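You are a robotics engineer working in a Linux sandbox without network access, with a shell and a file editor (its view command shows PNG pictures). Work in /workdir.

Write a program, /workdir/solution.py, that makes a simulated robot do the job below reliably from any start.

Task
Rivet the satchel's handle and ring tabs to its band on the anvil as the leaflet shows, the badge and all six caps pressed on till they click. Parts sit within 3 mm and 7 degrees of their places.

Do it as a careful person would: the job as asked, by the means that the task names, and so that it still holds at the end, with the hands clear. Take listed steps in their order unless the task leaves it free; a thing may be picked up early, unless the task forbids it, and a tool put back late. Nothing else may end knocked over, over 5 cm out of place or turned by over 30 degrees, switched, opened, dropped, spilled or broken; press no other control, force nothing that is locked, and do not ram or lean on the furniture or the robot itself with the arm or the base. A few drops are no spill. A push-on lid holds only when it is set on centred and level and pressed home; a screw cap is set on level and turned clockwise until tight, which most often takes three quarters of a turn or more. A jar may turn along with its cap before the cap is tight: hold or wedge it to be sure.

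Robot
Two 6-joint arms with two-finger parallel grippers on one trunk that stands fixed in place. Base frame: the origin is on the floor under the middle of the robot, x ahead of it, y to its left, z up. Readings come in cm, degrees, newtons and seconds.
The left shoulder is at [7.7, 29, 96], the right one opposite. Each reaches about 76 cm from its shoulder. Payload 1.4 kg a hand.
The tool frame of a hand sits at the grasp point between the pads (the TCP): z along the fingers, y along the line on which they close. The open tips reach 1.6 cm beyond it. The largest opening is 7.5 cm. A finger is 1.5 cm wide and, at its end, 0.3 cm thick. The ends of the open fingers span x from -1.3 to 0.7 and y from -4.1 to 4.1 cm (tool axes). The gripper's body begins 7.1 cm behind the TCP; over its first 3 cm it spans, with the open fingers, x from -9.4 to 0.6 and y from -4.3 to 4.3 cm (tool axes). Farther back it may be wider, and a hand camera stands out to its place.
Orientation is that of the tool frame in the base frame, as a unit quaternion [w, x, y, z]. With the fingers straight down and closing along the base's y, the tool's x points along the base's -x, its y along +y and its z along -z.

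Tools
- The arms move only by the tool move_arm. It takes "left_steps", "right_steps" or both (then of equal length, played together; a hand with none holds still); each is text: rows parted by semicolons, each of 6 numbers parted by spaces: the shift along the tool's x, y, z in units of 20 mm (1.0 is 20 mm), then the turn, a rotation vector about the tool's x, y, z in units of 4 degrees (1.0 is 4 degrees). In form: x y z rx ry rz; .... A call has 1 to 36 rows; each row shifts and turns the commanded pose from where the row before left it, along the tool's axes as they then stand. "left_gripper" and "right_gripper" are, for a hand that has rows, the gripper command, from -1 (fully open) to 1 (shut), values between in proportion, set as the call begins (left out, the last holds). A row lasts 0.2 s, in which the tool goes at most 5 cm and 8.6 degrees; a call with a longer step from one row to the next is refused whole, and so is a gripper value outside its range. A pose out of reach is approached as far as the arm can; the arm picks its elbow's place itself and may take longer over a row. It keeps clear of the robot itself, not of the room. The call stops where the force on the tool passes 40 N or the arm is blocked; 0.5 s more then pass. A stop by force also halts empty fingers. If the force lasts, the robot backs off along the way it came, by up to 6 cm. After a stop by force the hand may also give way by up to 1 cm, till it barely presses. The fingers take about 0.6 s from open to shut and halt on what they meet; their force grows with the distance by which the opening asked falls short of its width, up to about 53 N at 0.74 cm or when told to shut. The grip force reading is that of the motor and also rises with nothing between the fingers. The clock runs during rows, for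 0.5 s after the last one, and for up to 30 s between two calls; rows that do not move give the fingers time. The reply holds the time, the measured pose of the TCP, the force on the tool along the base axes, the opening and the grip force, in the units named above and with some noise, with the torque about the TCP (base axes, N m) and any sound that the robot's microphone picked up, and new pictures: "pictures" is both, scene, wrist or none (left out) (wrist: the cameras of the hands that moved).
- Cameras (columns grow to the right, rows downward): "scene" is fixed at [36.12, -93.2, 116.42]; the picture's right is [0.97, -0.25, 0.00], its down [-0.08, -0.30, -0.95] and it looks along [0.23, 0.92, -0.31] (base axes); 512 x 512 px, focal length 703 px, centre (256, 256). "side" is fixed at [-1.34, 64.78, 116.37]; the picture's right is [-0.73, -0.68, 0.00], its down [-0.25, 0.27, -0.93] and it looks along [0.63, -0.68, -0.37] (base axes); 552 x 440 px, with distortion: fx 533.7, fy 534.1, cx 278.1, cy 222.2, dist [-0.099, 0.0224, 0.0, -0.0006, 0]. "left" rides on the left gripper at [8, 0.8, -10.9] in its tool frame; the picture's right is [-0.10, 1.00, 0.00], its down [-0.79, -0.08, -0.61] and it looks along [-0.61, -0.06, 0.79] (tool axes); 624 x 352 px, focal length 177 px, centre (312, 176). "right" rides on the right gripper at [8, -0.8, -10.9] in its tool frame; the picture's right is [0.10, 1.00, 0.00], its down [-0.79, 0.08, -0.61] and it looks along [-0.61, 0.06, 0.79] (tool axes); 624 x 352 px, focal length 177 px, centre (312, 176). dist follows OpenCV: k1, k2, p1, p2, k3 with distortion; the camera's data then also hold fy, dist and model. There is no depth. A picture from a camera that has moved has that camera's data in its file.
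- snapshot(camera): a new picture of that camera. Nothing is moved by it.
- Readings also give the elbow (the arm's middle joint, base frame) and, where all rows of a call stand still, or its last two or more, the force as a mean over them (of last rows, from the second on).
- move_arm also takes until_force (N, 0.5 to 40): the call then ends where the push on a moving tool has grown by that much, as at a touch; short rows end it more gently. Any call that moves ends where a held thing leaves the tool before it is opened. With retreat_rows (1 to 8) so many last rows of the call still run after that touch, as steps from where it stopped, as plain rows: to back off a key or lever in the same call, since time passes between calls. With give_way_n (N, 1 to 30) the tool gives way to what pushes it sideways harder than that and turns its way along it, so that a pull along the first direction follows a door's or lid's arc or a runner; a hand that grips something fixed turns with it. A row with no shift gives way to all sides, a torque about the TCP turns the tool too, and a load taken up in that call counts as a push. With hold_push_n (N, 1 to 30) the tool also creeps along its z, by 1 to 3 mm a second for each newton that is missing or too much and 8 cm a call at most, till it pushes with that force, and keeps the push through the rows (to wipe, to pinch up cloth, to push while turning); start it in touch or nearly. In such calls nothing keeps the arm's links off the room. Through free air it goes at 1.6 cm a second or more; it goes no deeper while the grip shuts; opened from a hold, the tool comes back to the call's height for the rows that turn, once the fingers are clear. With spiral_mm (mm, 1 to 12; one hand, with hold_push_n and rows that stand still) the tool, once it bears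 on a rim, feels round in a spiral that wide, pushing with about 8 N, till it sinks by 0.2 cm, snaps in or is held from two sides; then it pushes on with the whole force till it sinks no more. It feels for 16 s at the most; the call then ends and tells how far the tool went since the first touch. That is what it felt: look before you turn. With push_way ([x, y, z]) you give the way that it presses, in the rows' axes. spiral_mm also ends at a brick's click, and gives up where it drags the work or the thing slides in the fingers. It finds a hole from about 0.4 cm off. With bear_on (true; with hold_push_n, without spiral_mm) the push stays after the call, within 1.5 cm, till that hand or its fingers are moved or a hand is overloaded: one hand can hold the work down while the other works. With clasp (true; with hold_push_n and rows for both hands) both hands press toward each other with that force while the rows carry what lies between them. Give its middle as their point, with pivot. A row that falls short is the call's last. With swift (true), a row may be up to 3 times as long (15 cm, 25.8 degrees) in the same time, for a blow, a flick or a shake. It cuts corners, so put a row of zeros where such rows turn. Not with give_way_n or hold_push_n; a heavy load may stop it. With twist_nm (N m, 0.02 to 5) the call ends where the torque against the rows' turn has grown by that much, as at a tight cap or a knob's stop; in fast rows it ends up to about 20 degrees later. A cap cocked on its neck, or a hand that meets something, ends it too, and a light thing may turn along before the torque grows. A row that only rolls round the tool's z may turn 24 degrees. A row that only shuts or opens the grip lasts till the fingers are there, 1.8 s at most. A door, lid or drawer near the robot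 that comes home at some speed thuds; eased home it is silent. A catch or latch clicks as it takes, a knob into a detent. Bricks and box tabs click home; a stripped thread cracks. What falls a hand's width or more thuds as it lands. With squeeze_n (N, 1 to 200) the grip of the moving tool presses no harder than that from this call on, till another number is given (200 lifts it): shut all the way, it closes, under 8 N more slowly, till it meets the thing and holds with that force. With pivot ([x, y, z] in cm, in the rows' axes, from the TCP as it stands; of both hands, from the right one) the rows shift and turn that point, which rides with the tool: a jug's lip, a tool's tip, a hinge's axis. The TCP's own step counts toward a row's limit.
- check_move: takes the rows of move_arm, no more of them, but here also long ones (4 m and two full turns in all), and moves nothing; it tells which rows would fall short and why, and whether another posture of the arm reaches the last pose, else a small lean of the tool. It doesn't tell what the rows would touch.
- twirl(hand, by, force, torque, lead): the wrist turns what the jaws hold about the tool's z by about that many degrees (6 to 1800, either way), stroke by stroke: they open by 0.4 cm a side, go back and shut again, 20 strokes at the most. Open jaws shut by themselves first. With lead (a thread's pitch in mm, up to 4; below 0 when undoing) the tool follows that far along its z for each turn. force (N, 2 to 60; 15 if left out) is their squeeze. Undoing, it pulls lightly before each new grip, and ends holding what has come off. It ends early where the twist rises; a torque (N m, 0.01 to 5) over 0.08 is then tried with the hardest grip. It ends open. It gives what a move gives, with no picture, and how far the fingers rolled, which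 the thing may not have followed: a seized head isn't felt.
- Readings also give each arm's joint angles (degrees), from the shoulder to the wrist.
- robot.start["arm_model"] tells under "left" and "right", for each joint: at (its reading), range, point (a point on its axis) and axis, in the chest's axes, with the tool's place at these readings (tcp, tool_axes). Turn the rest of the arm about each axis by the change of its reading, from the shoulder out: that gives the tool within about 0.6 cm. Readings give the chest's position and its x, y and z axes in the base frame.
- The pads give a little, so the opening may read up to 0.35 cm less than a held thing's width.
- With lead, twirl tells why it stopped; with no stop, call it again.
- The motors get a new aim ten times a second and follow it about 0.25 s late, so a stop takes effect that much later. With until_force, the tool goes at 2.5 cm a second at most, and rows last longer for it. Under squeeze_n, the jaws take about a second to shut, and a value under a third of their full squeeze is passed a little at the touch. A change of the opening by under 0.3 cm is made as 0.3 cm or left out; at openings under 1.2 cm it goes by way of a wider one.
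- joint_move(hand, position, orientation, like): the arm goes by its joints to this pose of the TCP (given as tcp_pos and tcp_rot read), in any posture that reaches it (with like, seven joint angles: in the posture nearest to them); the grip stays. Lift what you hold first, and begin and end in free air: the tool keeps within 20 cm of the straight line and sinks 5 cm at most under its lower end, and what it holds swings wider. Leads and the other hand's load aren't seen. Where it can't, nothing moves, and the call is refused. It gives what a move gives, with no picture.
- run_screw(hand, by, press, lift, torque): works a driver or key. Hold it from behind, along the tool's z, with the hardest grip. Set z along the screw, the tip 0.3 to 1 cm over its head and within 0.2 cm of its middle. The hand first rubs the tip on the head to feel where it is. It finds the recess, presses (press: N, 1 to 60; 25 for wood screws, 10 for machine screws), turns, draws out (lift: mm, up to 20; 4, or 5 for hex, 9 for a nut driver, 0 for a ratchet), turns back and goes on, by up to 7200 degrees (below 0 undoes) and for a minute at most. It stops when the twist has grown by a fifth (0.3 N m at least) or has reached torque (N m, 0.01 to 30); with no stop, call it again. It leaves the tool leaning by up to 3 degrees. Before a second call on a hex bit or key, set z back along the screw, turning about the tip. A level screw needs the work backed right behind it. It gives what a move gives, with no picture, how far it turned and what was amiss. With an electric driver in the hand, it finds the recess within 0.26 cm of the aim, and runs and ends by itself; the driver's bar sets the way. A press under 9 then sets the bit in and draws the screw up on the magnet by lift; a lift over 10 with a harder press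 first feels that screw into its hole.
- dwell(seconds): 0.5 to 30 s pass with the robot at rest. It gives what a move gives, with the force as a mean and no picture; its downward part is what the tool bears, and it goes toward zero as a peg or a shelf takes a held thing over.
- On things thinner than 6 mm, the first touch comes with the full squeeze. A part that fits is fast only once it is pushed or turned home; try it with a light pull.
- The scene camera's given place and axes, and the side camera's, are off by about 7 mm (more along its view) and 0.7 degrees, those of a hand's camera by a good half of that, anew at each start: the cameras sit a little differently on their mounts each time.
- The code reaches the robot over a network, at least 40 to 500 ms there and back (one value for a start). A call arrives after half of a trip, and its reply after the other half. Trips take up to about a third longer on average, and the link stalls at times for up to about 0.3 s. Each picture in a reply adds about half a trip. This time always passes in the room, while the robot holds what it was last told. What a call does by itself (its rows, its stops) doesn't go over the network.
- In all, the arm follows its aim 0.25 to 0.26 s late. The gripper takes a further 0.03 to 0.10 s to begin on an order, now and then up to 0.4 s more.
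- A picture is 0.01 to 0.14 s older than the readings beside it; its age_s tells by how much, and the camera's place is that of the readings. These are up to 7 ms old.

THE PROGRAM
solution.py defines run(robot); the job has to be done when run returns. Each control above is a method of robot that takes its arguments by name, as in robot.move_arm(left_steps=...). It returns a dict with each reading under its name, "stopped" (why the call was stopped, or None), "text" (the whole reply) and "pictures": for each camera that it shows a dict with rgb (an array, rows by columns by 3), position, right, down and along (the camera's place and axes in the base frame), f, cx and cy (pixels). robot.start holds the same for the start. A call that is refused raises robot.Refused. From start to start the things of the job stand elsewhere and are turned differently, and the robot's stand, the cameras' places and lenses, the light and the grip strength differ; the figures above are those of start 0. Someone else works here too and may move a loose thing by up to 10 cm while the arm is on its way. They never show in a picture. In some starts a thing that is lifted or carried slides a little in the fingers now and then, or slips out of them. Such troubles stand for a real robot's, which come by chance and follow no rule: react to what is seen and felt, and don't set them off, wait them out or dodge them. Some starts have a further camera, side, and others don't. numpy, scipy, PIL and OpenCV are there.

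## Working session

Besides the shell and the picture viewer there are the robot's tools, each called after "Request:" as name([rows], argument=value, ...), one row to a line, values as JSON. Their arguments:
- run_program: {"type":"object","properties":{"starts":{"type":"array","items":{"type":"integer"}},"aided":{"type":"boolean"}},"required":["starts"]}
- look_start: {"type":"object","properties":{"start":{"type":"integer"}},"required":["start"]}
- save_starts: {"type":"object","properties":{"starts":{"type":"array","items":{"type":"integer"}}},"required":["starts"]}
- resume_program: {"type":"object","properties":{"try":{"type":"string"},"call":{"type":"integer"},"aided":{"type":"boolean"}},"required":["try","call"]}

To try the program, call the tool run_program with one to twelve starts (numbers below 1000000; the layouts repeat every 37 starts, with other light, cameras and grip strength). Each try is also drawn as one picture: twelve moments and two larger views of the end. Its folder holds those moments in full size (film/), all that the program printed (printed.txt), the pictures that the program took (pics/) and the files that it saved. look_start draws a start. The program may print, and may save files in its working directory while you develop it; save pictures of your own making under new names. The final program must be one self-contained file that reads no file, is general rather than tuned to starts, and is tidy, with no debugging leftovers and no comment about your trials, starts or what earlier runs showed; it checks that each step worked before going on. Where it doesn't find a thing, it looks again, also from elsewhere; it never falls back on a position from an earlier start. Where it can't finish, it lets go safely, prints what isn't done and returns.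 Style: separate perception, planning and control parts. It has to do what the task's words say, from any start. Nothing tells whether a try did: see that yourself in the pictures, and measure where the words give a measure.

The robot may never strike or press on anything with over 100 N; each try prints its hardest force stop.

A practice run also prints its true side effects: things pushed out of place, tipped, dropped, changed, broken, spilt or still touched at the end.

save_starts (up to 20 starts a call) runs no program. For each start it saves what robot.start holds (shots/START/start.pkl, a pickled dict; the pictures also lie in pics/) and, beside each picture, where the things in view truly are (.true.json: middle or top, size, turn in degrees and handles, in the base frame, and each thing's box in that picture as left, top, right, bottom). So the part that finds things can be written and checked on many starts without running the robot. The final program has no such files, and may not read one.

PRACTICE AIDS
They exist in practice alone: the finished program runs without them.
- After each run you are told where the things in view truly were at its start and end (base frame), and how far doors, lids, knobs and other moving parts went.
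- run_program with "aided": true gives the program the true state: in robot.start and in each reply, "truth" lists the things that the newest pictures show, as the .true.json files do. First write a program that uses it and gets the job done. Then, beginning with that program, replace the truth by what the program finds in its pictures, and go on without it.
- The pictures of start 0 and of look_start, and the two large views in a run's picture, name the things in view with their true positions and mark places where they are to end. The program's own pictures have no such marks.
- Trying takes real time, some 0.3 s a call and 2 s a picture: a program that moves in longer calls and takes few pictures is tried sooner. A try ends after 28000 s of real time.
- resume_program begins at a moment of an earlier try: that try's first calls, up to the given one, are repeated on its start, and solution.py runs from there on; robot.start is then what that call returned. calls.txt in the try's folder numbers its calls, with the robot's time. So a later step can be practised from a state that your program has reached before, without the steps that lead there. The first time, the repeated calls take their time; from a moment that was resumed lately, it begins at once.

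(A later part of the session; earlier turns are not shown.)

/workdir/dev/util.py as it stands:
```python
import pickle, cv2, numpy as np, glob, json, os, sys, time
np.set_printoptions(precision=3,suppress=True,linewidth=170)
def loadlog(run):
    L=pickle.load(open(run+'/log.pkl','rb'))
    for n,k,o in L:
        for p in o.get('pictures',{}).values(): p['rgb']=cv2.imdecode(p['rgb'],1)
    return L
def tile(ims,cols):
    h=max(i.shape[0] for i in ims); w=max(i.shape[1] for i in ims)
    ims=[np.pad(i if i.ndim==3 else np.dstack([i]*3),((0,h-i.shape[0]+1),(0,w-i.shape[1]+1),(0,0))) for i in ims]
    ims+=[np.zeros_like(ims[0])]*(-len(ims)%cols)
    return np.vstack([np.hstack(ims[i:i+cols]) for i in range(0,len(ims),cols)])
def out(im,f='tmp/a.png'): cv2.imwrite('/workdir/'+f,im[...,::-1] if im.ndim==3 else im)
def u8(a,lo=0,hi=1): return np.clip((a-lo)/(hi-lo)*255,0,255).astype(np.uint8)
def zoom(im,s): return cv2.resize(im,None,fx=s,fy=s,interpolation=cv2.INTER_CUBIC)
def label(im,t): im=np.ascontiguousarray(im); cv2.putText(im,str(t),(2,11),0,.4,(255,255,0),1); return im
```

```bash
cd /workdir && cat src/40_arm.py src/50_hands.py
```

```text
# =============================================================================================
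# Control
# =============================================================================================


class Arm:
    """Moves one arm. Targets are true poses of the fingers; the aim is what the motors are told."""

    COMPLIANCE = np.array([0.65, 0.65, 0.67, 4.9, 4.7, 4.7])  # degrees per N m
    BACKLASH = np.array([0.11, 0, 0, 0, 0, 0])  # of the joints that no weight holds to one side

    def __init__(self, robot, hand):
        self.robot, self.hand = robot, hand
        self.eye = Eye(hand, robot.start)
        self.kinematics = self.eye.kinematics
        self.drift = np.zeros(6)  # the slack of the joints in the latest picture
        self.joints = self.kinematics.joints(read_tool(robot.start, hand))
        self.snaps = 0
        self.note(robot.start)
        self.aim = self.kinematics.tool(self.joints)

    def note(self, reply):
        self.reply = reply
        motors = self.kinematics.joints(read_tool(reply, self.hand))
        self.eye.lash = np.clip(self.joints - motors, -self.BACKLASH, self.BACKLASH)
        self.joints = motors + self.eye.lash
        self.opening = reply[self.hand + "_grip_width"]
        self.force = np.array(reply.get(self.hand + "_mean force", reply[self.hand + "_ft_force"]))
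        self.snaps += any(line.startswith("heard") and ("snap" in line or "click" in line)
                          for line in reply.get("text", "").splitlines())

    @property
    def fingers(self):
        return self.eye.fingers(self.joints + self.drift)

    def command(self, target):
        """The aim at which an arm without friction would have its fingers at the target."""
        return self.kinematics.tool(self.eye.joints_for(target) - self.drift)

    def row(self, aim):
        """The row that takes the aim there, rounded as the robot rounds it."""
        step = inverse(self.aim) @ aim
        shift, turn = step[:3, 3].round(2), turn_of(step).round(2)
        if max(norm(shift), norm(turn)) < 0.025:
            return "0 0 0 0 0 0"
        self.aim = self.aim @ pose(shift, turn)
        return " ".join("%g" % value for value in np.r_[shift / 2, turn / 4])

    def play(self, aims, rest=2, opening=None, look=False, **options):
        """Plays the aims, one a row, and rests for some rows; tells whether all were played."""
        aims = [*aims, *[aims[-1] if aims else self.aim] * rest]
        if opening is not None:
            options[self.hand + "_gripper"] = float(np.clip(1 - opening / 3.75, -1, 1))
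        for first in range(0, len(aims), 36):
            if look and first + 36 >= len(aims):
                options["pictures"] = "wrist"
            options[self.hand + "_steps"] = ";".join(self.row(aim) for aim in aims[first:first + 36])
            self.note(self.robot.move_arm(**options))
            if self.reply["stopped"] or "out of reach" in self.reply["text"]:
                self.follow()
                return False
        return True

    def follow(self, gain=1.0):
        """Counts the aim as being where the arm is, so that later moves make up for its lag."""
        self.aim = nudged(self.aim, gain * twist_between(self.aim, self.kinematics.tool(self.joints)))

    def line(self, start, end, pace=1.0):
        """Aims that lead from start to end in a straight line; pace is in cm a row."""
        twist = twist_between(start, end)
        count = int(max(norm(twist[:3]) / pace, norm(twist[3:]) / 7.5)) + 1
        return [nudged(start, twist * (k + 1) / count) for k in range(count)]

    def raised(self, aim, floor, corners):
        """The aim lifted until these corners of the tool frame are above the floor, and drawn in
        if that is out of reach."""
        lowest = apply(self.eye.fingers(self.kinematics.joints(aim)), corners)[:, 2].min()
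        aim = shifted(aim, max(floor - lowest, 0) * Z)
        inward = unit((self.kinematics.base - aim[:3, 3]) * [1, 1, 0])
        for _ in range(40):
            if self.kinematics.joints(aim)[2] > 30:
                break
            aim = shifted(aim, 0.25 * inward)
        return aim

    def route(self, start, end, floor, corners):
        """Aims that lead up, across with all joints turning evenly, and down."""
        twist = twist_between(start, end)
        if norm(twist[:2]) < 1.5 and norm(twist[3:]) < 8:
            return self.line(start, end)
        first, last = self.kinematics.joints(start), self.kinematics.joints(end)
        count = int(max(norm(twist[:3]) / 3, norm(twist[3:]) / 6, abs(last - first).max() / 6)) + 2
        across = [self.raised(self.kinematics.tool(joints), floor, corners) for joints in np.linspace(first, last, count)]
        aims = self.line(start, across[0], 2.0) + across[:1]
        for aim in across[1:] + across[-1:]:
            aims += self.line(aims[-1], aim, 4.5)
        return aims + self.line(aims[-1], end, 1.5)

    def travel(self, target, floor, corners, **options):
        if not self.play(self.route(self.aim, self.command(target), floor, corners), **options):
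            print('TRAVEL', said(self))  #D
            raise Trouble("the %s arm was stopped on its way" % self.hand)

    def can_travel(self, targets, floor, corners):
        """Whether the robot would let the arm travel to these targets, one after the other."""
        start, rows = self.aim, []
        for target in targets:
            aims = self.route(self.aim, self.command(target), floor, corners)
            rows += [self.row(aims[k]) for k in np.unique(np.linspace(0, len(aims) - 1, 14).round().astype(int))]
        self.aim = start
        text = self.robot.check_move(**{self.hand + "_steps": ";".join(rows)})["text"]
        if "short" in text: print('  refused', self.hand, text[:150])  #D
        return "short" not in text

    def reach(self, target, gain=0.0, pace=0.5, **options):
        """Goes straight to the target, making up for this share of the present lag."""
        self.follow(gain)
        return self.play(self.line(self.aim, self.command(target), pace), **options)

    def settle(self, target, points, across, height=0.08, tries=8):
        """Shifts about until points of the tool frame are near their places at the target."""
        for attempt in range(tries + 1):
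            errors = apply(self.fingers, points) - apply(target, points)
            slack = 1 + 0.1 * attempt
            if norm(errors[:, :2]).max() < across * slack and abs(errors[:, 2]).max() < height * slack:
                return True
            if attempt < tries:
                self.reach(target, 0.5)
        return False

    def lift(self, height, **options):
        return self.play(self.line(self.aim, shifted(self.aim, height * Z), 0.5), **options)

    def grip(self, opening, squeeze=200, **options):
        """Shuts or opens the fingers and gives them time."""
        self.play([], rest=8 if opening == 0 else 4, opening=opening, squeeze_n=squeeze, **options)

    def pushing(self, target, point, force):
        """The aim at which the fingers stay at the target while they push down on a point."""
        joints = self.eye.joints_for(target) - self.drift
        _, axes, pivots = self.kinematics.chain(joints)
        torques = np.cross(axes, point - self.eye.errors[16:] - pivots) @ (-0.01 * force * Z)
        return self.kinematics.tool(joints + self.COMPLIANCE * torques)

    def touch(self, target, point, force, clear=0.3, **options):
        """Hops onto the target and leans lightly on a point there."""
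        above, down = self.command(shifted(target, clear * Z)), self.command(target)
        rise = shifted(self.aim, max(above[2, 3] + 0.2 - self.aim[2, 3], 0) * Z)
        self.play([rise, *self.line(rise, above, 0.4), *self.line(above, down, 0.2),
                   *self.line(down, self.pushing(target, point, force), 0.25)], **options)

    def press(self, target, point, force):
        """Leans on a point, pushes briefly with this force and eases off; tells whether it snapped."""
        snaps, aims = self.snaps, [self.aim]
        for each in (*np.arange(3, min(force, 20), 3), force, force, force / 2, force / 4, 2):
            aims += self.line(aims[-1], self.pushing(target, point, each), 3.5)
        self.play(aims[1:])
        print('   press', force, self.fingers[:3, 3] - target[:3, 3], self.force, said(self))  #D
        return self.snaps > snaps

    def allow_for(self, error):
        """Makes later moves end less far by this twist, as far as it is level."""
        self.aim = nudged(self.aim, error * [1, 1, 0, 0, 0, 1])

    def view(self):
        if self.hand not in self.reply["pictures"]:
            self.play([], rest=1, look=True)
        return View(self.eye, self.reply)


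class Astray(Trouble):
    """A part is not where, or not what, it was thought to be."""

    def __init__(self, body, place):
        super().__init__("a %s is not where it should be" % body.shape.name)
        self.body, self.place = body, place


class Hands:
    """Takes parts up and sets them down, with the pictures guiding the arms."""

    SQUEEZE = 30

    def __init__(self, robot):
        self.arms = {hand: Arm(robot, hand) for hand in ("right", "left")}
        self.arm = self.arms["left"]
        self.scene = self.planner = self.watch = None
        self.held = self.transfer = self.width = None

    def headroom(self):
        """The height above which the way is free, and the corners of the hand and its load."""
        floor = TABLE + 10 if self.scene is None else max(self.scene.top(), TABLE + 4) + 2
        load = [apply(self.held.pose, self.held.shape.corners)] if self.held else []
        return floor, np.vstack([gripper(LOOKING).corners, *load])

    def go(self, target, **options):
        self.arm.travel(target, *self.headroom(), **options)

    def park(self):
        self.go(station(self.arm.eye, *PARKED))

    def use(self, eye):
        """Makes this eye's arm the working one, and takes the other out of its way."""
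        if self.arm.eye is not eye:
            self.park()
        self.arm = self.arms[eye.hand]
        return self.arm

    def can_go(self, eye, *targets):
        return self.use(eye).can_travel(targets, *self.headroom())

    def first_possible(self, transfers):
        """The first of the transfers that the robot would let its arm make, or None."""
        refused = []
        for transfer in itertools.islice(transfers, 400):
            targets = np.array([transfer.start, transfer.goal]) @ transfer.grasp.fingers
            if all(eye is not transfer.eye or abs(targets - other)[:, :3, :3].max() > 0.2
                   or abs(targets - other).max() > 3 for eye, other in refused):
                if self.can_go(transfer.eye, *targets):
                    return transfer
                refused.append((transfer.eye, targets))
        return None

    def tour(self):
        """Views of the whole table from well above it."""
        views = []
        for arm in self.arms.values():
            self.use(arm.eye)
            for stop in TOUR:
                self.go(station(arm.eye, *stop), rest=4, opening=7.5, look=True)
                views.append(arm.view())
        return views

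    def see(self):
        view = self.watch.add(self.arm.view())
        self.arm.drift = view.slack.copy()
        VV.append(view)  #D
        return view

    def visit(self, target, unsure=(), **options):
        """Goes to the target and has a first look from there."""
        self.go(target, look=True, **options)
        self.watch = Watch(self.scene, unsure)
        return self.see()

    def look_round(self, place, count, unsure=()):
        """Up to so many near views of a place, from different sides."""
        views, self.watch = [], Watch(self.scene, unsure)
        for _ in range(count):
            options = heapq.merge(*(self.planner.view_poses(arm.eye, place, views, 3 * (arm is not self.arm))
                                    for arm in self.arms.values()), key=lambda option: option[0])
            for _, eye, target in itertools.islice(options, 30):
                if self.can_go(eye, target):
                    self.go(target, opening=LOOKING, look=True)
                    views.append(self.see())
                    break
        return views

    def pick(self, body, transfer):
        arm, grasp = self.use(transfer.eye), transfer.grasp
        body.pose = transfer.start

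        def above(height):
            return shifted(body.pose @ grasp.fingers, height * Z)

        views = [self.visit(above(3), [body], opening=grasp.opening)]
        body.expect((1, 1, 0.02, 0, 0, 0 if body.shape in ROUND and tilt_of(body.pose) % 140 < 40 else 4))
        match = refine(body, views, self.scene.bodies(), (6, 4, 3, 2, 1.5))
        if body.shape in ROUND: print('  gold %.2f' % gold_match(body, views), describe(reidentify(body, views, self.scene.standing(body))))  #D
        print(' seen q %.2f' % match, twist_between(transfer.start, body.pose), dmatch(body), TR(arm, body))  #D
        if match < 0.4:
            raise Astray(body, transfer.start[:3, 3])
        arm.reach(above(2), 1)
        arm.reach(above(1.2), 0.6, look=True)
        views.append(self.see())
        match = refine(body, views, self.scene.bodies(), (2, 1.5))
        arm.reach(above(0.5), 0.5)
        arm.reach(above(0), 0.4)
        arm.settle(above(0), [FINGER_END * Z], 0.12)
        print(' at grasp q %.2f' % match, 'err', twist_between(above(0), arm.fingers), arm.force)  #D
        arm.grip(0, self.SQUEEZE, look=True)
        print(' shut w %.2f of %.2f' % (arm.opening, grasp.width), said(arm))  #D
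        if not 0.75 * grasp.width - 0.1 < arm.opening < grasp.width + 0.3:
            arm.grip(grasp.opening)
            raise Astray(body, body.place)
        view = self.see()
        held = inverse(view.fingers) @ body.pose
        body.pose, body.holder = shifted(held, -apply(held, grasp.point_in_part)[1] * Y), arm.eye
        self.held, self.transfer, self.width = body, transfer, arm.opening
        self.check_hold(view)
        arm.lift(2.5)
        self.check_grip()

    def check_grip(self):
        """Makes sure that the part is still between the fingers."""
        if self.arm.opening < 0.5 * self.width:
            body, self.held = self.held, None
            print('LOST', body.shape.name, self.arm.opening, self.arm.fingers[:3, 3], said(self.arm), TR(self.arm, body))  #D
            raise Astray(body, self.arm.fingers[:3, 3])

    def check_hold(self, view):
        """Finds how the part sits between the fingers, also if it has slid there."""
        self.check_grip()
        body, blockers = self.held, self.scene.bodies()
        spread = (0.1, 0.03, 0.06, 1, 2, 0) if body.shape in ROUND else (0.1, 0.03, 0.08, 0.5, 0.7, 0.5)
        before = body.pose
        body.expect(spread)
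        match = refine(body, [view], blockers, (3, 2, 1.5))
        print('  in hand q %.2f' % match, twist_between(before, body.pose), 'w', self.arm.opening, terr(self.arm, body, view))  #D

    def carrying(self, goal):
        """The pose of the fingers that brings the held part to the goal."""
        body, transfer = self.held, self.transfer
        fingers = goal @ inverse(body.pose)
        if body.shape in ROUND:
            spin = turn_of(transfer.goal @ transfer.grasp.fingers @ inverse(fingers)) @ goal[:3, 2]
            fingers = goal @ pose(turn=spin * Z) @ inverse(body.pose)
        return fingers

    def carry(self, aside=0 * Z):
        """Brings the held part to well above its goal."""
        self.check_hold(self.visit(self.carrying(shifted(self.transfer.goal, 3 * Z + aside))))

    def come_down(self, goal, height):
        """Brings the held part down to this height over goal() in short steps, learning the arm's lag."""
        for step, extra in enumerate((1.0, 0.6, 0.3, 0.0)):
            self.arm.reach(self.carrying(shifted(goal(), (height + extra) * Z)), max(1 / (step + 1), 0.4), look=step == 2)
            if step == 2:
                self.check_hold(self.see())

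    def dab(self, goal, gain, points=(0 * Z,), sink=0.0, **options):
        """Sets the held part down lightly at the goal, or as much lower as it may sink; returns how
        far its points then are from the goal, and learns this share of the miss."""
        target = self.carrying(goal)
        self.arm.touch(shifted(target, -sink * Z), goal[:3, 3], max(2.2 - 4.5 * sink, 0), 0.3 + sink, **options)
        self.check_grip()
        errors = apply(self.arm.fingers @ self.held.pose, points) - apply(target @ self.held.pose, points)
        self.arm.allow_for(gain * twist_between(target, self.arm.fingers))
        print('   dab', errors.ravel(), self.arm.force, *said(self.arm))  #D
        return errors

    def trust_level(self, level):
        """Slides the held part along the camera's line of sight until its origin is on this level."""
        fingers, body = self.arm.fingers, self.held
        place = apply(fingers, body.place)
        ray = place - (fingers @ inverse(self.arm.eye.grip))[:3, 3]
        shift = ray * np.clip(level - place[2], -0.3, 0.3) / min(ray[2], -0.35 * norm(ray))
        print('   ray shift', shift)  #D
        body.pose = shifted(body.pose, (*shift[:2], level - place[2]) @ fingers[:3, :3])

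    def feel_for(self, entry, entered, sink, beside, points):
        """Dabs round entry() until the held part has entered. If it sinks only a little when it
        does, a dab beside the entry tells first how high the part stands when it has missed."""
        for first in range(0, 32, 8):
            self.come_down(lambda: shifted(entry(), beside), 0.4)
            if norm(beside):
                self.dab(shifted(entry(), beside), 0.6, look=True)
                self.check_hold(self.see())
                self.trust_level(entry()[2, 3])
                print('   levelled', terr(self.arm, self.held, VV[-1]))  #D
            for attempt in range(first, first + 8):
                turn = 2.4 * attempt
                offset = 0.03 * np.sqrt(attempt) * np.array([np.cos(turn), np.sin(turn), 0])
                gain = max(0.25, 0.6 / (1 + 0.5 * (attempt - first)))
                if entered(self.dab(shifted(entry(), offset), gain, points, sink) + offset):
                    print('  DABS', self.held.shape.name, self.arm.hand, attempt + 1)  #D
                    return
        raise Trouble("the %s does not go into its place" % self.held.shape.name)

    def let_go(self):
        arm, body = self.arm, self.held
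        body.pose, body.holder, self.held = arm.fingers @ body.pose, None, None
        arm.reach(shifted(arm.fingers, 0.1 * Z), opening=self.width + 0.9, rest=3)
        arm.lift(3)

    def set_down(self, goal):
        """Lets the held part go at a goal that needs no fitting."""
        self.come_down(lambda: goal, 0.1)
        self.arm.settle(self.carrying(shifted(goal, 0.05 * Z)), [FINGER_END * Z], 0.4, 0.06, 4)
        self.let_go()

    def press_home(self, body):
        """Presses on a part with the fingertips, harder each time; tells whether it has snapped."""
        push = self.first_possible(self.planner.transfers(body.pose, [body.pose], pushes_on(body.shape),
                                                          self.scene.standing(body)))
        if push is None:
            raise Trouble("no hand gets at the %s" % body.shape.name)
        arm = self.arm
        print('PUSH', plan_text(body, push), 'r %.0f' % norm((body.place - arm.kinematics.base)[:2]), 'gap', GAP[0])  #D

        def above(height):
            return shifted(push.goal @ push.grasp.fingers, body.place - push.goal[:3, 3] + height * Z)

        self.visit(above(2.5), opening=GAP[0], squeeze_n=200 if GAP[0] else 30)
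        for step, height in enumerate((1.6, 1.1, 0.7)):
            arm.reach(above(height), 1 / (step + 1), look=step == 1)
            if step == 1:
                self.see()
        top = body.place + body.shape.corners[:, 2].max() * Z
        snapped, target = False, None
        for force in FORCES:
            for _ in range(6 * (target is None)):
                arm.touch(above(0), top, 2.2)
                error = twist_between(above(0), arm.fingers)
                print('   on top', error[:3], arm.force, arm.opening)  #D
                target = shifted(above(0), error[:3])
                if norm(error[:2]) < 0.15:
                    break
                arm.allow_for(0.5 * error)
            snapped = arm.press(target, top, force)
            moved = twist_between(target, arm.fingers)
            if snapped or moved[2] < -0.6 or norm(moved[:2]) > 0.6:
                break
            if arm.reply["stopped"] or norm(moved[:2]) > 0.2:
                target = None
        print('  SNAP', body.shape.name, snapped, force)  #D
        arm.lift(2.5)
        return snapped
```

```bash
cd /workdir && cat src/60_job.py dev/harness.py dev/dbg.py dev/off.py
```

```text
# =============================================================================================
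# The job
# =============================================================================================

POST_TIP = POST_LENGTH - DIMPLE_DEPTH  # above the anvil's top
PIN_LENGTH = 0.3


class Job:
    """Fills the slots in the leaflet's order, and checks each step before the next."""

    def __init__(self, robot):
        self.hands = Hands(robot)
        self.steps = leaflet_steps()
        self.slots = [slot for step in self.steps for slot in step]
        self.scene = self.planner = None

    # ---- Knowing where the parts are

    def survey(self):
        views = self.hands.tour()
        self.scene = self.hands.scene = read_scene(views)
        self.planner = self.hands.planner = Planner(self.scene, [arm.eye for arm in self.hands.arms.values()])
        for place in self.planner.sweep_places():
            views += self.hands.look_round(place, 2)
        take_stock(self.scene, views)
        recalibrate(self.scene, views)
        dump(dict(sc=self.scene, V=views), 'survey.pkl'); stock(self)  #D
        self.examine_doubtful()

    def complete(self):
        return (all(self.scene.count(shape) >= count for shape, (count, _) in LARGE_PARTS.items())
                and self.scene.count(*ROUND) >= 2 * len(POST_PLACES))

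    def search(self, place):
        """Looks for the missing parts, first round a place and then farther off, until all are found."""
        places = self.planner.sweep_places()
        place = np.r_[place[:2], max(places[0][2], level_at(place, self.scene.supports()) + 0.5)]
        views = []
        for spot in [place, *sorted(places, key=lambda other: norm(other - place))]:
            views += self.hands.look_round(spot, 3)
            take_stock(self.scene, views)
            if self.complete():
                break
        else:
            take_stock(self.scene, views + self.hands.tour())
        stock(self)  #D
        self.examine_doubtful()

    def examine(self, body):
        """Looks closely at a loose post or cap, to be sure what it is and how it lies."""
        views = self.hands.look_round(apply(body.pose, body.shape.middle), 3, [body])
        self.scene.forget(body)
        score, found = reidentify(body, views, self.scene.standing())
        print('EXAMINED', describe((0, body)), '->', describe((score, found)), TR(self.hands.arm, found))  #D
        if score > 0.5:
            found.examined = True
            self.scene.loose.append(found)

    def examine_doubtful(self):
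        """Examines the fallen posts and caps, and the last found of a kind of which there seem too many."""
        for body in [body for body in self.scene.loose if body.shape in ROUND and tilt_of(body.pose) > 35]:
            if not body.examined:
                self.examine(body)
        for body in self.scene.loose[::-1]:
            if body.shape in ROUND and not body.examined and self.scene.count(body.shape) > len(POST_PLACES):
                self.examine(body)

    # ---- Moving the parts

    def relay(self, body, transfers):
        """Moves a part to another place on the table."""
        transfer = self.hands.first_possible(transfers)
        if transfer is None:
            raise Trouble("no hand gets at a %s" % body.shape.name)
        print('RELAY', plan_text(body, transfer), 'tilt %.0f -> %.0f' % (tilt_of(body.pose), tilt_of(transfer.goal)))  #D
        self.hands.pick(body, transfer)
        self.release_slot(body)
        self.hands.carry()
        self.hands.set_down(transfer.goal)
        if body.shape in ROUND:
            self.examine(body)
        else:
            body.pose = pose((*body.place[:2], TABLE), heading(body.pose[:3, 0]) * Z)

    def release_slot(self, body):
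        """Counts a part as loose."""
        self.scene.forget(body)
        self.scene.loose.append(body)
        for slot in self.slots:
            if slot.part is body:
                slot.part, slot.done = None, False

    def shift(self, body, goals):
        """Stands a fallen part up, or moves an upright one to where it gets to the goals more easily."""
        self.relay(body, self.planner.rightings(body) if tilt_of(body.pose) > 35 else self.planner.stopovers(body, goals))

    def clear_anvil(self):
        for _ in range(6):
            for body in self.planner.in_the_way()[:1]:
                self.shift(body, [goal for slot in self.slots if slot.shape is body.shape for goal in slot.goals(self.scene)])

    def take_for(self, slot):
        """Takes up the part that suits the slot best, after moving it about if need be."""
        goals = slot.goals(self.scene)
        for attempt in range(5):
            parts = [slot.part] if slot.part else [body for body in self.scene.loose if body.shape is slot.shape]
            upright = [body for body in parts if tilt_of(body.pose) <= 35]
            if not parts:
                self.search(self.scene.anvil.place)
            elif not upright:
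                self.shift(parts[0], goals)
            else:
                costs = self.planner.prospects([body.pose for body in upright], goals, grasps_of(slot.shape))
                upright = [upright[k] for k in np.argsort(costs)[:3]]
                options = heapq.merge(*(self.planner.deliveries(body, goals) for body in upright), key=lambda t: t.cost)
                transfer = self.hands.first_possible(options)
                if transfer is None or transfer.cost > 8:
                    stopover = next(self.planner.stopovers(upright[0], goals), None)
                    if transfer is None or attempt < 2 and stopover and stopover.cost + 4 < transfer.cost:
                        self.shift(upright[0], goals)
                        continue
                body = next(body for body in upright if body.pose is transfer.start)
                print('PLAN', str(slot)[4:25], plan_text(body, transfer))  #D
                self.hands.pick(body, transfer)
                return self.release_slot(body)
        raise Trouble("no %s can be taken up" % slot.shape.name)

    def fit(self, slot):
        """Puts the held part in its slot and lets it go."""
        hands, body, anvil = self.hands, self.hands.held, self.scene.anvil.pose

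        def above(height):
            return lambda: shifted(slot.home(self.scene, hands.transfer.goal), height * Z)

        def sunk(depth):
            return lambda errors: errors[:, 2].max() < -depth

        hands.carry(2.5 * X if slot.shape in (STRIP, BAND) else 0 * X)
        if slot.shape is POST:
            hands.feel_for(above(DIMPLE_DEPTH), sunk(0.11), 0.2, -0.45 * np.sign(slot.along) * anvil[:3, 0], [0 * Z])
        elif slot.shape is CAP:
            hands.feel_for(above(0.6), sunk(0.17), 0.3, 0.4 * X, [0 * Z])
        elif slot.shape is BADGE:
            hands.feel_for(above(PIN_LENGTH), lambda errors: norm(errors[:, :2]).max() < 0.08, 0.15, 0.4 * X, [-X, X])
        else:
            holes = [(anchor.along - slot.along) * X for anchor in (slot.anchors[0], slot.anchors[-1])]
            hands.feel_for(above(POST_TIP - slot.height), sunk(0.25), 0.45, 0 * X, holes)
            hands.arm.reach(hands.carrying(above({STRIP: 0.6, BAND: 0.4}.get(slot.shape, 0.1))()))
        hands.let_go()
        self.scene.loose.remove(body)
        self.scene.placed.append(body)
        slot.part = body

    # ---- Checking

    def inspect(self, slots):
        """Looks at the parts of neighbouring slots; returns those slots whose parts do not sit well."""
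        place = np.mean([self.scene.on_anvil(slot.along, slot.height + 0.5)[:3, 3] for slot in slots], 0)
        views = self.hands.look_round(place, 3, [slot.part for slot in slots])
        for slot in slots:
            slot.part.pose = slot.home(self.scene, slot.part.pose)
        askew = []
        for slot in slots:
            body = slot.part
            home = body.pose
            spread, tilt, rise = {POST: ((0.3, 0.3, 0.1, 15, 15, 0), 7, 0.3), CAP: ((0.3, 0.3, 0.3, 10, 10, 0), 14, 0.45),
                                  BADGE: ((0.3, 0.3, 0.3, 10, 10, 5), 9, 0.25), TAB: ((0.3, 0.3, 0.3, 5, 5, 8), 6, 0.25)
                                  }.get(slot.shape, ((0.3, 0.3, 0.3, 3, 3, 3), 4, 0.25))
            match = refine_from([shifted(home, height * Z) for height in (0, 0.5, 1.0)], body, views, self.scene.bodies(), spread, 0.6)
            error = twist_between(home, body.pose)
            print(' RESULT', str(slot)[4:25], 'q %.2f' % match, error, TR(self.hands.arm, body), 'call', self.hands.arm.robot.n)  #D
            if match < 0.4:
                raise Astray(body, home[:3, 3])
            if norm(error[:2]) > 0.25 or error[2] > rise or norm(error[3:5]) > tilt or slot.shape not in ROUND and abs(error[5]) > 4.5:
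                askew.append(slot)
            elif slot.shape is POST:
                body.pose = pose((*body.place[:2], home[2, 3]))
                body.expect((0.3, 0.3, 0, 0, 0, 0))
                refine(body, views, self.scene.bodies(), (2, 1.5))
        return askew

    def try_step(self, slots):
        """Fills the slots, or those whose parts do not sit well; tells whether the step is done."""
        if slots[0].shape is STRIP:
            self.clear_anvil()
        for slot in slots:
            if slot.part is None:
                self.take_for(slot)
                self.fit(slot)
        askew = self.inspect(slots)
        for slot in askew:
            self.take_for(slot)
            self.fit(slot)
        if not askew and slots[0].shape in (BADGE, CAP):
            GAP[0] = 0.35 * (self.slots.index(slots[0]) % 2)  #D
            return self.hands.press_home(slots[0].part)
        return not askew

    def recover(self, trouble):
        """Frees the hand, and finds what has gone astray."""
        hands = self.hands
        print('TROUBLE', trouble, 'call', hands.arm.robot.n)  #D
        hands.arm.lift(3)
        if hands.held:
            hands.go(hands.carrying(shifted(hands.transfer.start, 3 * Z)))
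            hands.set_down(hands.transfer.start)
        if isinstance(trouble, Astray):
            self.release_slot(trouble.body)
            self.scene.forget(trouble.body)
            self.search(trouble.place)

    def do_step(self, slots):
        trouble = None
        for _ in range(8):
            try:
                if trouble:
                    self.recover(trouble)
                trouble = None
                if self.try_step(slots):
                    for slot in slots:
                        slot.done = True
                    return
            except Trouble as new:
                trouble = new
        raise trouble or Trouble("it does not stay in its place")

    def work(self):
        self.survey()
        for slots in self.steps:
            self.do_step(slots)
            print('STEP DONE', slots[0], 'call', self.hands.arm.robot.n, 'real %.0f' % (_time.time() - T0))  #D

    def leave(self):
        """Lets go of what is held and takes the hands away."""
        if self.hands.held:
            self.recover(None)
        self.hands.park()


def run(robot):
    robot = Recorder(robot)  #D
    job = Job(robot)
    try:
        job.work()
    except Trouble as trouble:
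        print("Stopped: %s." % trouble)
    except Exception: print(_tb.format_exc())  #D
    dump(dict(job=job, V=VV), 'end.pkl')  #D
    job.leave()
    for slot in job.slots:
        if not slot.done:
            print("Not done: %s." % slot)

# ---- dev harness ----
import pickle as _pk, os as _os, time as _time, traceback as _tb, glob as _glob
np.set_printoptions(precision=2,suppress=True,linewidth=200)
class Recorder:
    def __init__(s, robot, n0=0):
        s.r = robot; s.start = robot.start; s.Refused = robot.Refused; s.log = [('start', {}, s.slim(robot.start))]; s.n=n0
    def slim(s, o):
        o = dict(o); o['pictures'] = {k: dict(v, rgb=cv2.imencode('.png', v['rgb'])[1]) for k, v in o.get('pictures', {}).items()}
        return o
    def __getattr__(s, name):
        if name.startswith('__'): raise AttributeError(name)
        f = getattr(s.r, name)
        def call(**k):
            s.n+=1
            try: o = f(**k)
            except s.Refused as e:
                s.log.append((name, k, {'refused': str(e)})); raise
            s.log.append((name, k, s.slim(o))); return o
        return call
    def save(s): _pk.dump(s.log, open('log.pkl', 'wb'))
def _shapes(): return {k:v for k,v in globals().items() if isinstance(v,Shape) and k.isupper()}
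class _P(_pk.Pickler):
    def persistent_id(s,o):
        if isinstance(o,Shape):
            for k,v in _shapes().items():
                if v is o: return ('shape',k)
        if isinstance(o,type) and globals().get(o.__name__) is o and o.__module__==Eye.__module__: return ('class',o.__name__)
        if isinstance(o,Recorder): return ('robot',)
        if isinstance(o,np.ndarray) and o.shape[:2]==(352,624):
            if o.dtype!=np.uint8: return ('none',)
            return ('png',id(o),cv2.imencode('.png',o)[1].tobytes())
        if isinstance(o,np.ndarray) and o.size>300000: return ('none',)
def dump(obj,f): _P(open(f,'wb')).dump(obj)
def load(f,robot=None):
    class U(_pk.Unpickler):
        def persistent_load(s,p):
            if p[0] in('shape','class'): return globals()[p[1]]
            if p[0]=='png': return cv2.imdecode(np.frombuffer(p[2],np.uint8),-1)
            return robot if p[0]=='robot' else None
    return U(open(f,'rb')).load()
View.__getstate__=lambda s:dict(s.__dict__,channels={})
def resume(robot,f):
    robot=Recorder(robot); S=load('/workdir/runs/'+f,robot); robot.n=S['n']; return robot,S
def reaching(arm,place,tilt,roll=0): return pointing(place,heading(np.asarray(place)-arm.kinematics.base),tilt)@pose(turn=roll*Z)
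def tips(F,x=0.0,h=0.0): return F@pose((-x,0,-(FINGER_END-h)))
def said(a): return [l for l in a.reply['text'].split('\n') if not l.startswith(('left','right','chest','time','stops so')) or 'reach' in l]
import builtins as _b
def dprint(*a,**k):
    with open('dev.txt','a') as f: _b.print(*a,file=f,**k)
print=dprint; VV=[]
T0=_time.time(); GAP=[0]; FORCES=(18,22,26,30,34,38,43,48,54,60)
_TN={'post':'rivet post','cap':'rivet cap','strip':'stiffening strip','band':'leather band','handle':'leather handle','ring tab':'ring tab','badge':'oval badge'}
def _truth(a,b,near):
    L=[t for t in a.reply.get('truth',[]) if t['name']==_TN[b.shape.name]]
    return min(L,key=lambda t:norm(np.array(t['centre'])-near)) if L else None
def TR(a,b):
    P=b.pose if b.holder is None else a.fingers@b.pose; t=_truth(a,b,P[:3,3])
    return t and 'T %s y%d t%d'%(t['centre'],t['yaw'],t['tilt'])
def terr(a,b,v):
    P=outer_frame(v,b); m=apply(P,b.shape.middle); t=_truth(a,b,m)
    return t and 'T-est %s t%d/%d'%(np.array(t['centre'])-m,t['tilt'],tilt_of(P))
def describe(p): return '%s %s t%d %.2f'%(p[1].shape.name,p[1].place.round(1),tilt_of(p[1].pose),p[0])
def dmatch(b):
    r=[]
    for ax in (0,1):
        w=[(s.linearise()[2][:,:3]@b.pose[:3,ax])**2 for s in b.sightings]; r.append(sum((x*s.hits()).sum() for x,s in zip(w,b.sightings))/max(sum(x.sum() for x in w),1e-9))
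    return 'qx %.2f qy %.2f'%tuple(r)
def plan_text(b,t):
    G=t.start@t.grasp.fingers; E=t.goal@t.grasp.fingers
    return '%s %s->%s %s cost %.1f tilt %.0f->%.0f az %.0f->%.0f at %s'%(b.shape.name,b.place.round(1),t.goal[:3,3].round(1),t.eye.hand,t.cost,angle_between(G[:3,2],-Z),angle_between(E[:3,2],-Z),wrap(heading(G[:3,1])-90),wrap(heading(E[:3,1])-90),t.grasp.point_in_part.round(1))
def stock(job):
    print('ANVIL',job.scene.anvil.place,round(heading(job.scene.anvil.pose[:3,0]),1),'call',job.hands.arm.robot.n)
    print('STOCK',*['%s(%.1f,%.1f,%.1f%s)'%(b.shape.name,*b.place,' t%d'%tilt_of(b.pose) if tilt_of(b.pose)>5 else '') for b in job.scene.loose])
import sys; sys.path.insert(0,'/workdir/dev')
from util import *
for f in sorted(glob.glob('/workdir/src/*.py')): exec(compile(open(f).read(),f,'exec'))
def getviews(run):
    L=loadlog(run); st=L[0][2]; eyes={h:Eye(h,st) for h in('left','right')}
    V=[View(eyes[h],o) for n,k,o in L[1:] for h in o.get('pictures',{}) if h in eyes]
    return L,eyes,V
def truth(k):
    T={}
    for f in glob.glob('/workdir/shots/%d/pics/*.true.json'%(k%37)):
        for t in json.load(open(f))['things']: T[(t['name'],tuple(t['centre']))]=t
    return list(T.values())
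def rect(v,T,ea,eb,res,ch=None):
    A,B=np.meshgrid(np.arange(ea[0],ea[1],res)+res/2,np.arange(eb[1],eb[0],-res)-res/2)
    uv=v.project(apply(T,np.dstack([A,B,0*A])))
    return sample(v.raw if ch is None else v.channel(ch),uv,cv2.INTER_CUBIC),sample(v.clear,uv,cv2.INTER_NEAREST)
S9=[0,1,2,3,4,5,8,14,17,22,28,35]
def draw(v,bodies,s=3,box=None,blockers=(),found=True,reach=2):
    im=zoom(v.raw,s).copy(); U=[]
    for b in bodies:
        for look,P,uv,n in outline_samples(v,b,blockers):
            U.append(uv)
            for p in uv: cv2.circle(im,tuple(((p+.5)*s-.5).round().astype(int)),0 if s<6 else 1,(255,0,0),-1)
    if box is not None:
        if np.isscalar(box):
            c=np.vstack(U).mean(0) if U else v.project(outer_frame(v,bodies[0])[:3,3]); c=np.clip(c,box,[624-box,352-box]); box=(c[0]-box,c[1]-box,c[0]+box,c[1]+box)
        x0,y0,x1,y1=[int(a)*s for a in box]; im=im[y0:y1,x0:x1]
    return im
def calib(V):
    eyes=list({v.eye:0 for v in V})
    marks,S=calibrate_on_spots(V); A=Body(ANVIL,Plan(V,.25,(22,-36),(72,42)).search(*PATTERNS[ANVIL])[0][1],(1,1,.0,0,0,2))
    for r in (4,3): adjust([trace(v,A,r) for v in V],[A],tolerance=r/2)
    for r in (3,2,1.5,1.5):
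        T=[trace(v,A,r,noise=1) for v in V]; adjust(S+T,[A]+marks,V,eyes,tolerance=r/3)
    return A,marks,S,T
def facing(v,o,ext,res,ch=None):
    d=unit(o-v.camera[:3,3]); a=unit(np.cross(d,Z)); b=np.cross(a,d)
    return rect(v,frame(o,a,b,-d),(-ext,ext),(-ext,ext),res,ch)[0]
def nearest(V,p,k):
    return sorted([v for v in V if v.shows(p+np.array([[1,1,0],[-1,-1,0],[1,-1,1],[-1,1,1]])*.7).all()],key=lambda v:-v.scale(p))[:k]
def loadC(k):
    C=pickle.load(open('/workdir/tmp/C.pkl','rb'))[k]; L,eyes,V=getviews('/workdir/runs/010_start%d'%k)
    for h in eyes: eyes[h].errors=C['errors'][h]; eyes[h].grip=C['grip'][h]
    for v,s in zip(V,C['slack']): v.slack=s; v.update()
    return eyes,V,Body(ANVIL,C['anvil'],(1,1,0,0,0,2))
def tr(k,name): return [t for t in truth(k) if name in t['name']]
def blend(V,F,ea,eb,res,power=6,top=None):
    A,B=np.meshgrid(np.arange(ea[0],ea[1],res)+res/2,np.arange(eb[1],eb[0],-res)-res/2); P=apply(F,np.dstack([A,B,0*A])); tot=wt=0
    for v in V:
        uv=v.project(P); d=v.camera[:3,3]-P; w=sample(cv2.erode(v.clear,np.ones((5,5))),uv,cv2.INTER_NEAREST)*(v.scale(P)/10*np.clip(unit(d)@F[:3,2],0,1))**power*(((P-v.camera[:3,3])@v.camera[:3,2])>2)
        tot=tot+w[...,None]*sample(v.channel('rgb'),uv,cv2.INTER_CUBIC); wt=wt+w
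    return tot/np.maximum(wt,1e-12)[...,None]
def ticks(im,ea,eb,res):
    im=np.ascontiguousarray(im)
    for a in range(int(np.ceil(ea[0])),int(ea[1])+1):
        x=int((a-ea[0])/res); cv2.line(im,(x,0),(x,6 if a%5 else 14),(255,255,0))
    for b in range(int(np.ceil(eb[0])),int(eb[1])+1):
        y=int((eb[1]-b)/res); cv2.line(im,(0,y),(6 if b else 14,y),(255,255,0))
    return im
SHAPES={s.name:s for s in (ANVIL,STRIP,BAND,RACK,HANDLE,TAB,BADGE,STAND,POST,CAP,BLOCK)}
def loadB(k):
    eyes,V,A=loadC(k); C=pickle.load(open('/workdir/tmp/C.pkl','rb'))[k]
    return eyes,V,[Body(SHAPES[n],p,s) for n,p,s in C['bodies']]
def infront(v,b,sc=5): return b.shape.radius>5 or (v.shows(b.place) and v.scale(b.place)>sc and (b.place-v.camera[:3,3])@v.camera[:3,2]>3)
exec(open('/workdir/dev/harness.py').read())
print=_b.print
exec(open('/workdir/dev/dbg.py').read())
print=_b.print
```

```bash
cd /workdir && grep -h -A1 "^PLAN \(strip\|band\|ring\|badge\|handle\)\|^RELAY" runs/036_start*/dev.txt | cut -c1-220 | head -30; grep -n "Traceback" -A22 runs/036_start4/dev.txt | tail -12 | cut -c1-200
```

```text
PLAN strip at 0.0 cm from  strip [47.3 24.3 76. ]->[47.2 -6.2 76.6] left cost 1.7 tilt 30->30 az -13->-90 at [-1.7  0.  -0.1]
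 seen q 0.95 [ 0.12  0.29 -0.01  0.    0.    1.29] qx 0.93 qy 1.00 T [47.9, 24.6, 76.1] y-12 t0
--
PLAN strip at 0.0 cm from  strip [47.1 -6.1 77.1]->[47.2 -6.2 76.6] right cost 0.8 tilt 18->20 az 90->90 at [ 0.7  0.  -0.2]
 seen q 0.96 [ 0.05 -0.22  0.02  0.    0.    0.05] qx 0.97 qy 1.00 T [47.4, -6.1, 77.1] y-90 t2
--
PLAN strip at 0.0 cm from  strip [47.2 -6.1 77.1]->[47.2 -6.2 76.6] right cost 0.8 tilt 18->20 az 90->90 at [ 0.7  0.  -0.2]
 seen q 0.95 [ 0.02 -0.2   0.03 -0.    0.    0.15] qx 0.97 qy 1.00 T [47.5, -6.1, 77.1] y-90 t2
--
PLAN strip at 0.0 cm from  strip [47.3 -6.1 77. ]->[47.2 -6.2 76.6] right cost 0.8 tilt 18->20 az 90->90 at [ 0.7  0.  -0.2]
 seen q 0.97 [-0.02 -0.08  0.04 -0.    0.    0.01] qx 0.99 qy 1.00 T [47.5, -6.0, 77.1] y-90 t2
--
PLAN strip at 0.0 cm from  strip [47.5 -5.7 76.5]->[47.2 -6.2 76.6] right cost 0.7 tilt 13->15 az 88->90 at [ 0.7  0.  -0.3]
 seen q 0.22 [-0.07 -0.35 -0.01  0.   -0.   -1.17] qx 0.15 qy 0.26 T [49.4, -6.0, 76.3] y-80 t31
--
PLAN strip at 0.0 cm from  strip [68.4 46.2 76. ]->[47.2 -6.2 76.6] left cost 11.8 tilt 45->45 az 61->-95 at [-6.8  0.  -0.2]
 seen q 0.23 [-0.09  0.08 -0.01  0.    0.    1.65] qx 0.11 qy 0.19 T [49.4, -6.0, 76.3] y-80 t31
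--
PLAN strip at 0.0 cm from  strip [59.1 29.7 76. ]->[56.8  3.9 76.6] left cost 4.9 tilt 45->45 az -21->-90 at [-2.8  0.   0. ]
 seen q 0.79 [0.21 0.24 0.02 0.   0.   0.91] qx 0.32 qy 0.85 T [59.6, 30.1, 76.1] y-20 t0
--
PLAN band at 0.0 cm from t band [56.9 23.8 76. ]->[56.8  3.9 76.8] left cost 4.4 tilt 45->45 az -20->-90 at [-2.8  0.   0. ]
 seen q 0.85 [-0.4   0.04  0.03  0.    0.    0.41] qx 1.00 qy 0.90 T [57.4, 23.8, 76.2] y-20 t0
--
PLAN ring tab at 12.1 cm f ring tab [43.   7.2 74. ]->[56.8 16.  77.1] left cost 2.0 tilt 20->20 az 76->-0 at [ 1.6 -0.1  1.7]
 seen q 0.90 [-0.14 -0.03 -0.   -0.    0.   -0.21] qx 0.90 qy 0.89 T [43.1, 7.3, 75.5] y167 t0
--
PLAN ring tab at -12.1 cm  ring tab [62.8  0.3 74. ]->[56.8 -8.2 77.1] right cost 35.4 tilt 40->40 az -5->90 at [1.3 0.  0.9]
 seen q 0.88 [ 0.24 -0.04 -0.    0.   -0.   -0.24] qx 0.97 qy 0.70 T [63.1, 0.4, 75.5] y175 t0
--
222-    self.search(trouble.place)
223-    ~~~~~~~~~~~^^^^^^^^^^^^^^^
224-  File "solution.py", line 1896, in search
225-    take_stock(self.scene, views)
226-    ~~~~~~~~~~^^^^^^^^^^^^^^^^^^^
227-  File "solution.py", line 1140, in take_stock
228-    find_missing_parts(scene, Plan(views))
229-    ~~~~~~~~~~~~~~~~~~^^^^^^^^^^^^^^^^^^^^
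230-  File "solution.py", line 1072, in find_missing_parts
231-    scene.loose += filter(None, [find_large(plan, shape, levels, scene)])
232-                                 ~~~~~~~~~~^^^^^^^^^^^^^^^^^^^^^^^^^^^^
233-  File "solution.py", line 1051, in find_large
```

```bash
cd /workdir && grep -n "Traceback" -A34 runs/036_start4/dev.txt | tail -13 | cut -c1-200; sed -n 1,60p runs/036_start5/dev.txt | grep -v "^   dab\|cand" | cut -c1-170 | head -40
```

```text
233-  File "solution.py", line 1051, in find_large
234-    for score, guess in plan.search(shape, level, 3, known):
235-                        ~~~~~~~~~~~^^^^^^^^^^^^^^^^^^^^^^^^
236-  File "solution.py", line 770, in search
237-    scores = np.array([sum(weight * cv2.filter2D(self.mosaic(material, level + height), -1,
238-                       ~~~^^^^^^^^^^^^^^^^^^^^^^^^^^^^^^^^^^^^^^^^^^^^^^^^^^^^^^^^^^^^^^^^^
239-                                                 self.kernel(yaw, inside, reach), borderType=cv2.BORDER_REPLICATE)
240-                                                 ^^^^^^^^^^^^^^^^^^^^^^^^^^^^^^^^^^^^^^^^^^^^^^^^^^^^^^^^^^^^^^^^^
241-                           for weight, material, height, inside in terms) for yaw in yaws])
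242-                           ^^^^^^^^^^^^^^^^^^^^^^^^^^^^^^^^^^^^^^^^^^^^^^
243-  File "solution.py", line 770, in <genexpr>
244-    scores = np.array([sum(weight * cv2.filter2D(self.mosaic(material, level + height), -1,
245-                                    ~~~~~~~~~~~~^^^^^^^^^^^^^^^^^^^^^^^^^^^^^^^^^^^^^^^^^^^
gone []
rivets [('post', array([ 38.7, -21.7,  74.1]), 0, 0.87), ('post', array([46.8,  5.6, 74. ]), 0, 0.92), ('post', array([36.8,  8.1, 74. ]), 0, 0.89), ('cap', array([39.8, 
ANVIL [56.8   3.87 74.  ] 90.0 call 47
STOCK band(56.6,23.8,76.0) strip(58.9,30.1,76.0) handle(70.6,4.8,74.0) badge(46.9,-1.0,75.4) ring tab(42.8,7.1,74.0) cap(39.8,-3.0,74.0) cap(37.9,4.7,74.0) cap(40.3,-9.8,
PLAN post at 12.1 cm from  post [46.8  5.6 74. ]->[56.8 16.  76.4] left cost 0.6 tilt 25->25 az -90->-15 at [-0.  -0.3  0.9]
  gold 0.90 post [46.8  5.8 74. ] t0 0.90
 seen q 0.96 [ 0.03  0.12 -0.    0.    0.   -0.  ] qx 1.00 qy 0.90 T [47.6, 5.7, 74.8] y75 t0
 at grasp q 0.98 err [-0.01 -0.07  0.06  0.06  0.02  0.01] [-0.49  0.1   0.03]
 shut w 0.33 of 0.36 []
  in hand q 1.00 [-0.02 -0.02 -0.    0.    0.62 -0.  ] w 0.33 T-est [ 0.82 -0.04  0.01] t0/0
  in hand q 0.92 [-0.01 -0.    0.   -0.    0.23  0.  ] w 0.33 T-est [ 0.84 -0.   -0.  ] t1/0
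  in hand q 0.92 [ 0.01 -0.    0.01  0.    0.17  0.  ] w 0.33 T-est [0.74 0.02 0.02] t1/0
  in hand q 0.92 [0.   0.01 0.01 0.04 0.31 0.  ] w 0.33 T-est [0.8  0.06 0.05] t1/0
   ray shift [ 0.04 -0.01 -0.03]
   levelled T-est [0.76 0.07 0.08] t1/0
  DABS post left 2
PLAN post at 9.6 cm from t post [37.   8.3 74. ]->[56.8 13.5 76.4] left cost 0.6 tilt 25->25 az -90->-15 at [-0.  -0.3  0.9]
  gold 0.88 post [36.9  8.4 74. ] t0 0.88
 seen q 0.96 [-0.08  0.06 -0.    0.    0.   -0.  ] qx 1.00 qy 0.90 T [37.7, 8.2, 74.8] y-122 t0
 at grasp q 0.96 err [ 0.02 -0.08  0.05 -0.18 -0.04 -0.12] [ 0.44 -0.22  0.74]
 shut w 0.31 of 0.36 []
  in hand q 1.00 [-0.08 -0.02 -0.02 -0.07  0.34 -0.  ] w 0.31 T-est [ 0.81 -0.16  0.04] t0/0
  in hand q 1.00 [-0.03 -0.01 -0.01 -0.11 -0.07  0.  ] w 0.31 T-est [0.78 0.01 0.03] t1/0
  in hand q 0.64 [ 0.04  0.01  0.02  0.06 -0.2   0.  ] w 0.31 T-est [0.79 0.03 0.07] t0/0
  in hand q 0.91 [-0.02  0.02  0.    0.01  0.05 -0.  ] w 0.31 T-est [0.72 0.02 0.05] t0/0
   ray shift [ 0.01 -0.   -0.01]
   levelled T-est [0.71 0.02 0.06] t0/0
  DABS post left 2
PLAN post at 7.5 cm from t post [47.  -9.5 74. ]->[56.8 11.4 76.4] left cost 1.0 tilt 30->30 az -45->-15 at [ 0.2 -0.2  1. ]
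  gold 0.88 post [47.  -9.6 74. ] t0 0.88
 seen q 1.00 [-0.01 -0.11 -0.   -0.    0.   -0.  ] qx 1.00 qy 1.00 T [47.8, -9.4, 74.8] y-14 t0
 at grasp q 1.00 err [ 0.02  0.06 -0.06  0.16  0.1  -0.01] [-1.36  1.2   0.3 ]
 shut w 0.31 of 0.36 []
  in hand q 0.82 [-0.05 -0.   -0.01 -0.03  0.26  0.  ] w 0.31 T-est [0.77 0.2  0.02] t0/0
  in hand q 0.82 [-0.05 -0.02 -0.01 -0.17  0.23 -0.  ] w 0.31 T-est [0.57 0.09 0.12] t1/0
  in hand q 0.91 [ 0.02 -0.    0.01 -0.04 -0.07  0.  ] w 0.31 T-est [0.63 0.09 0.13] t1/0
  in hand q 1.00 [0.03 0.01 0.01 0.03 0.   0.  ] w 0.31 T-est [0.66 0.07 0.13] t1/0
   ray shift [-0.09  0.03  0.05]
   levelled T-est [0.75 0.04 0.08] t1/0
```

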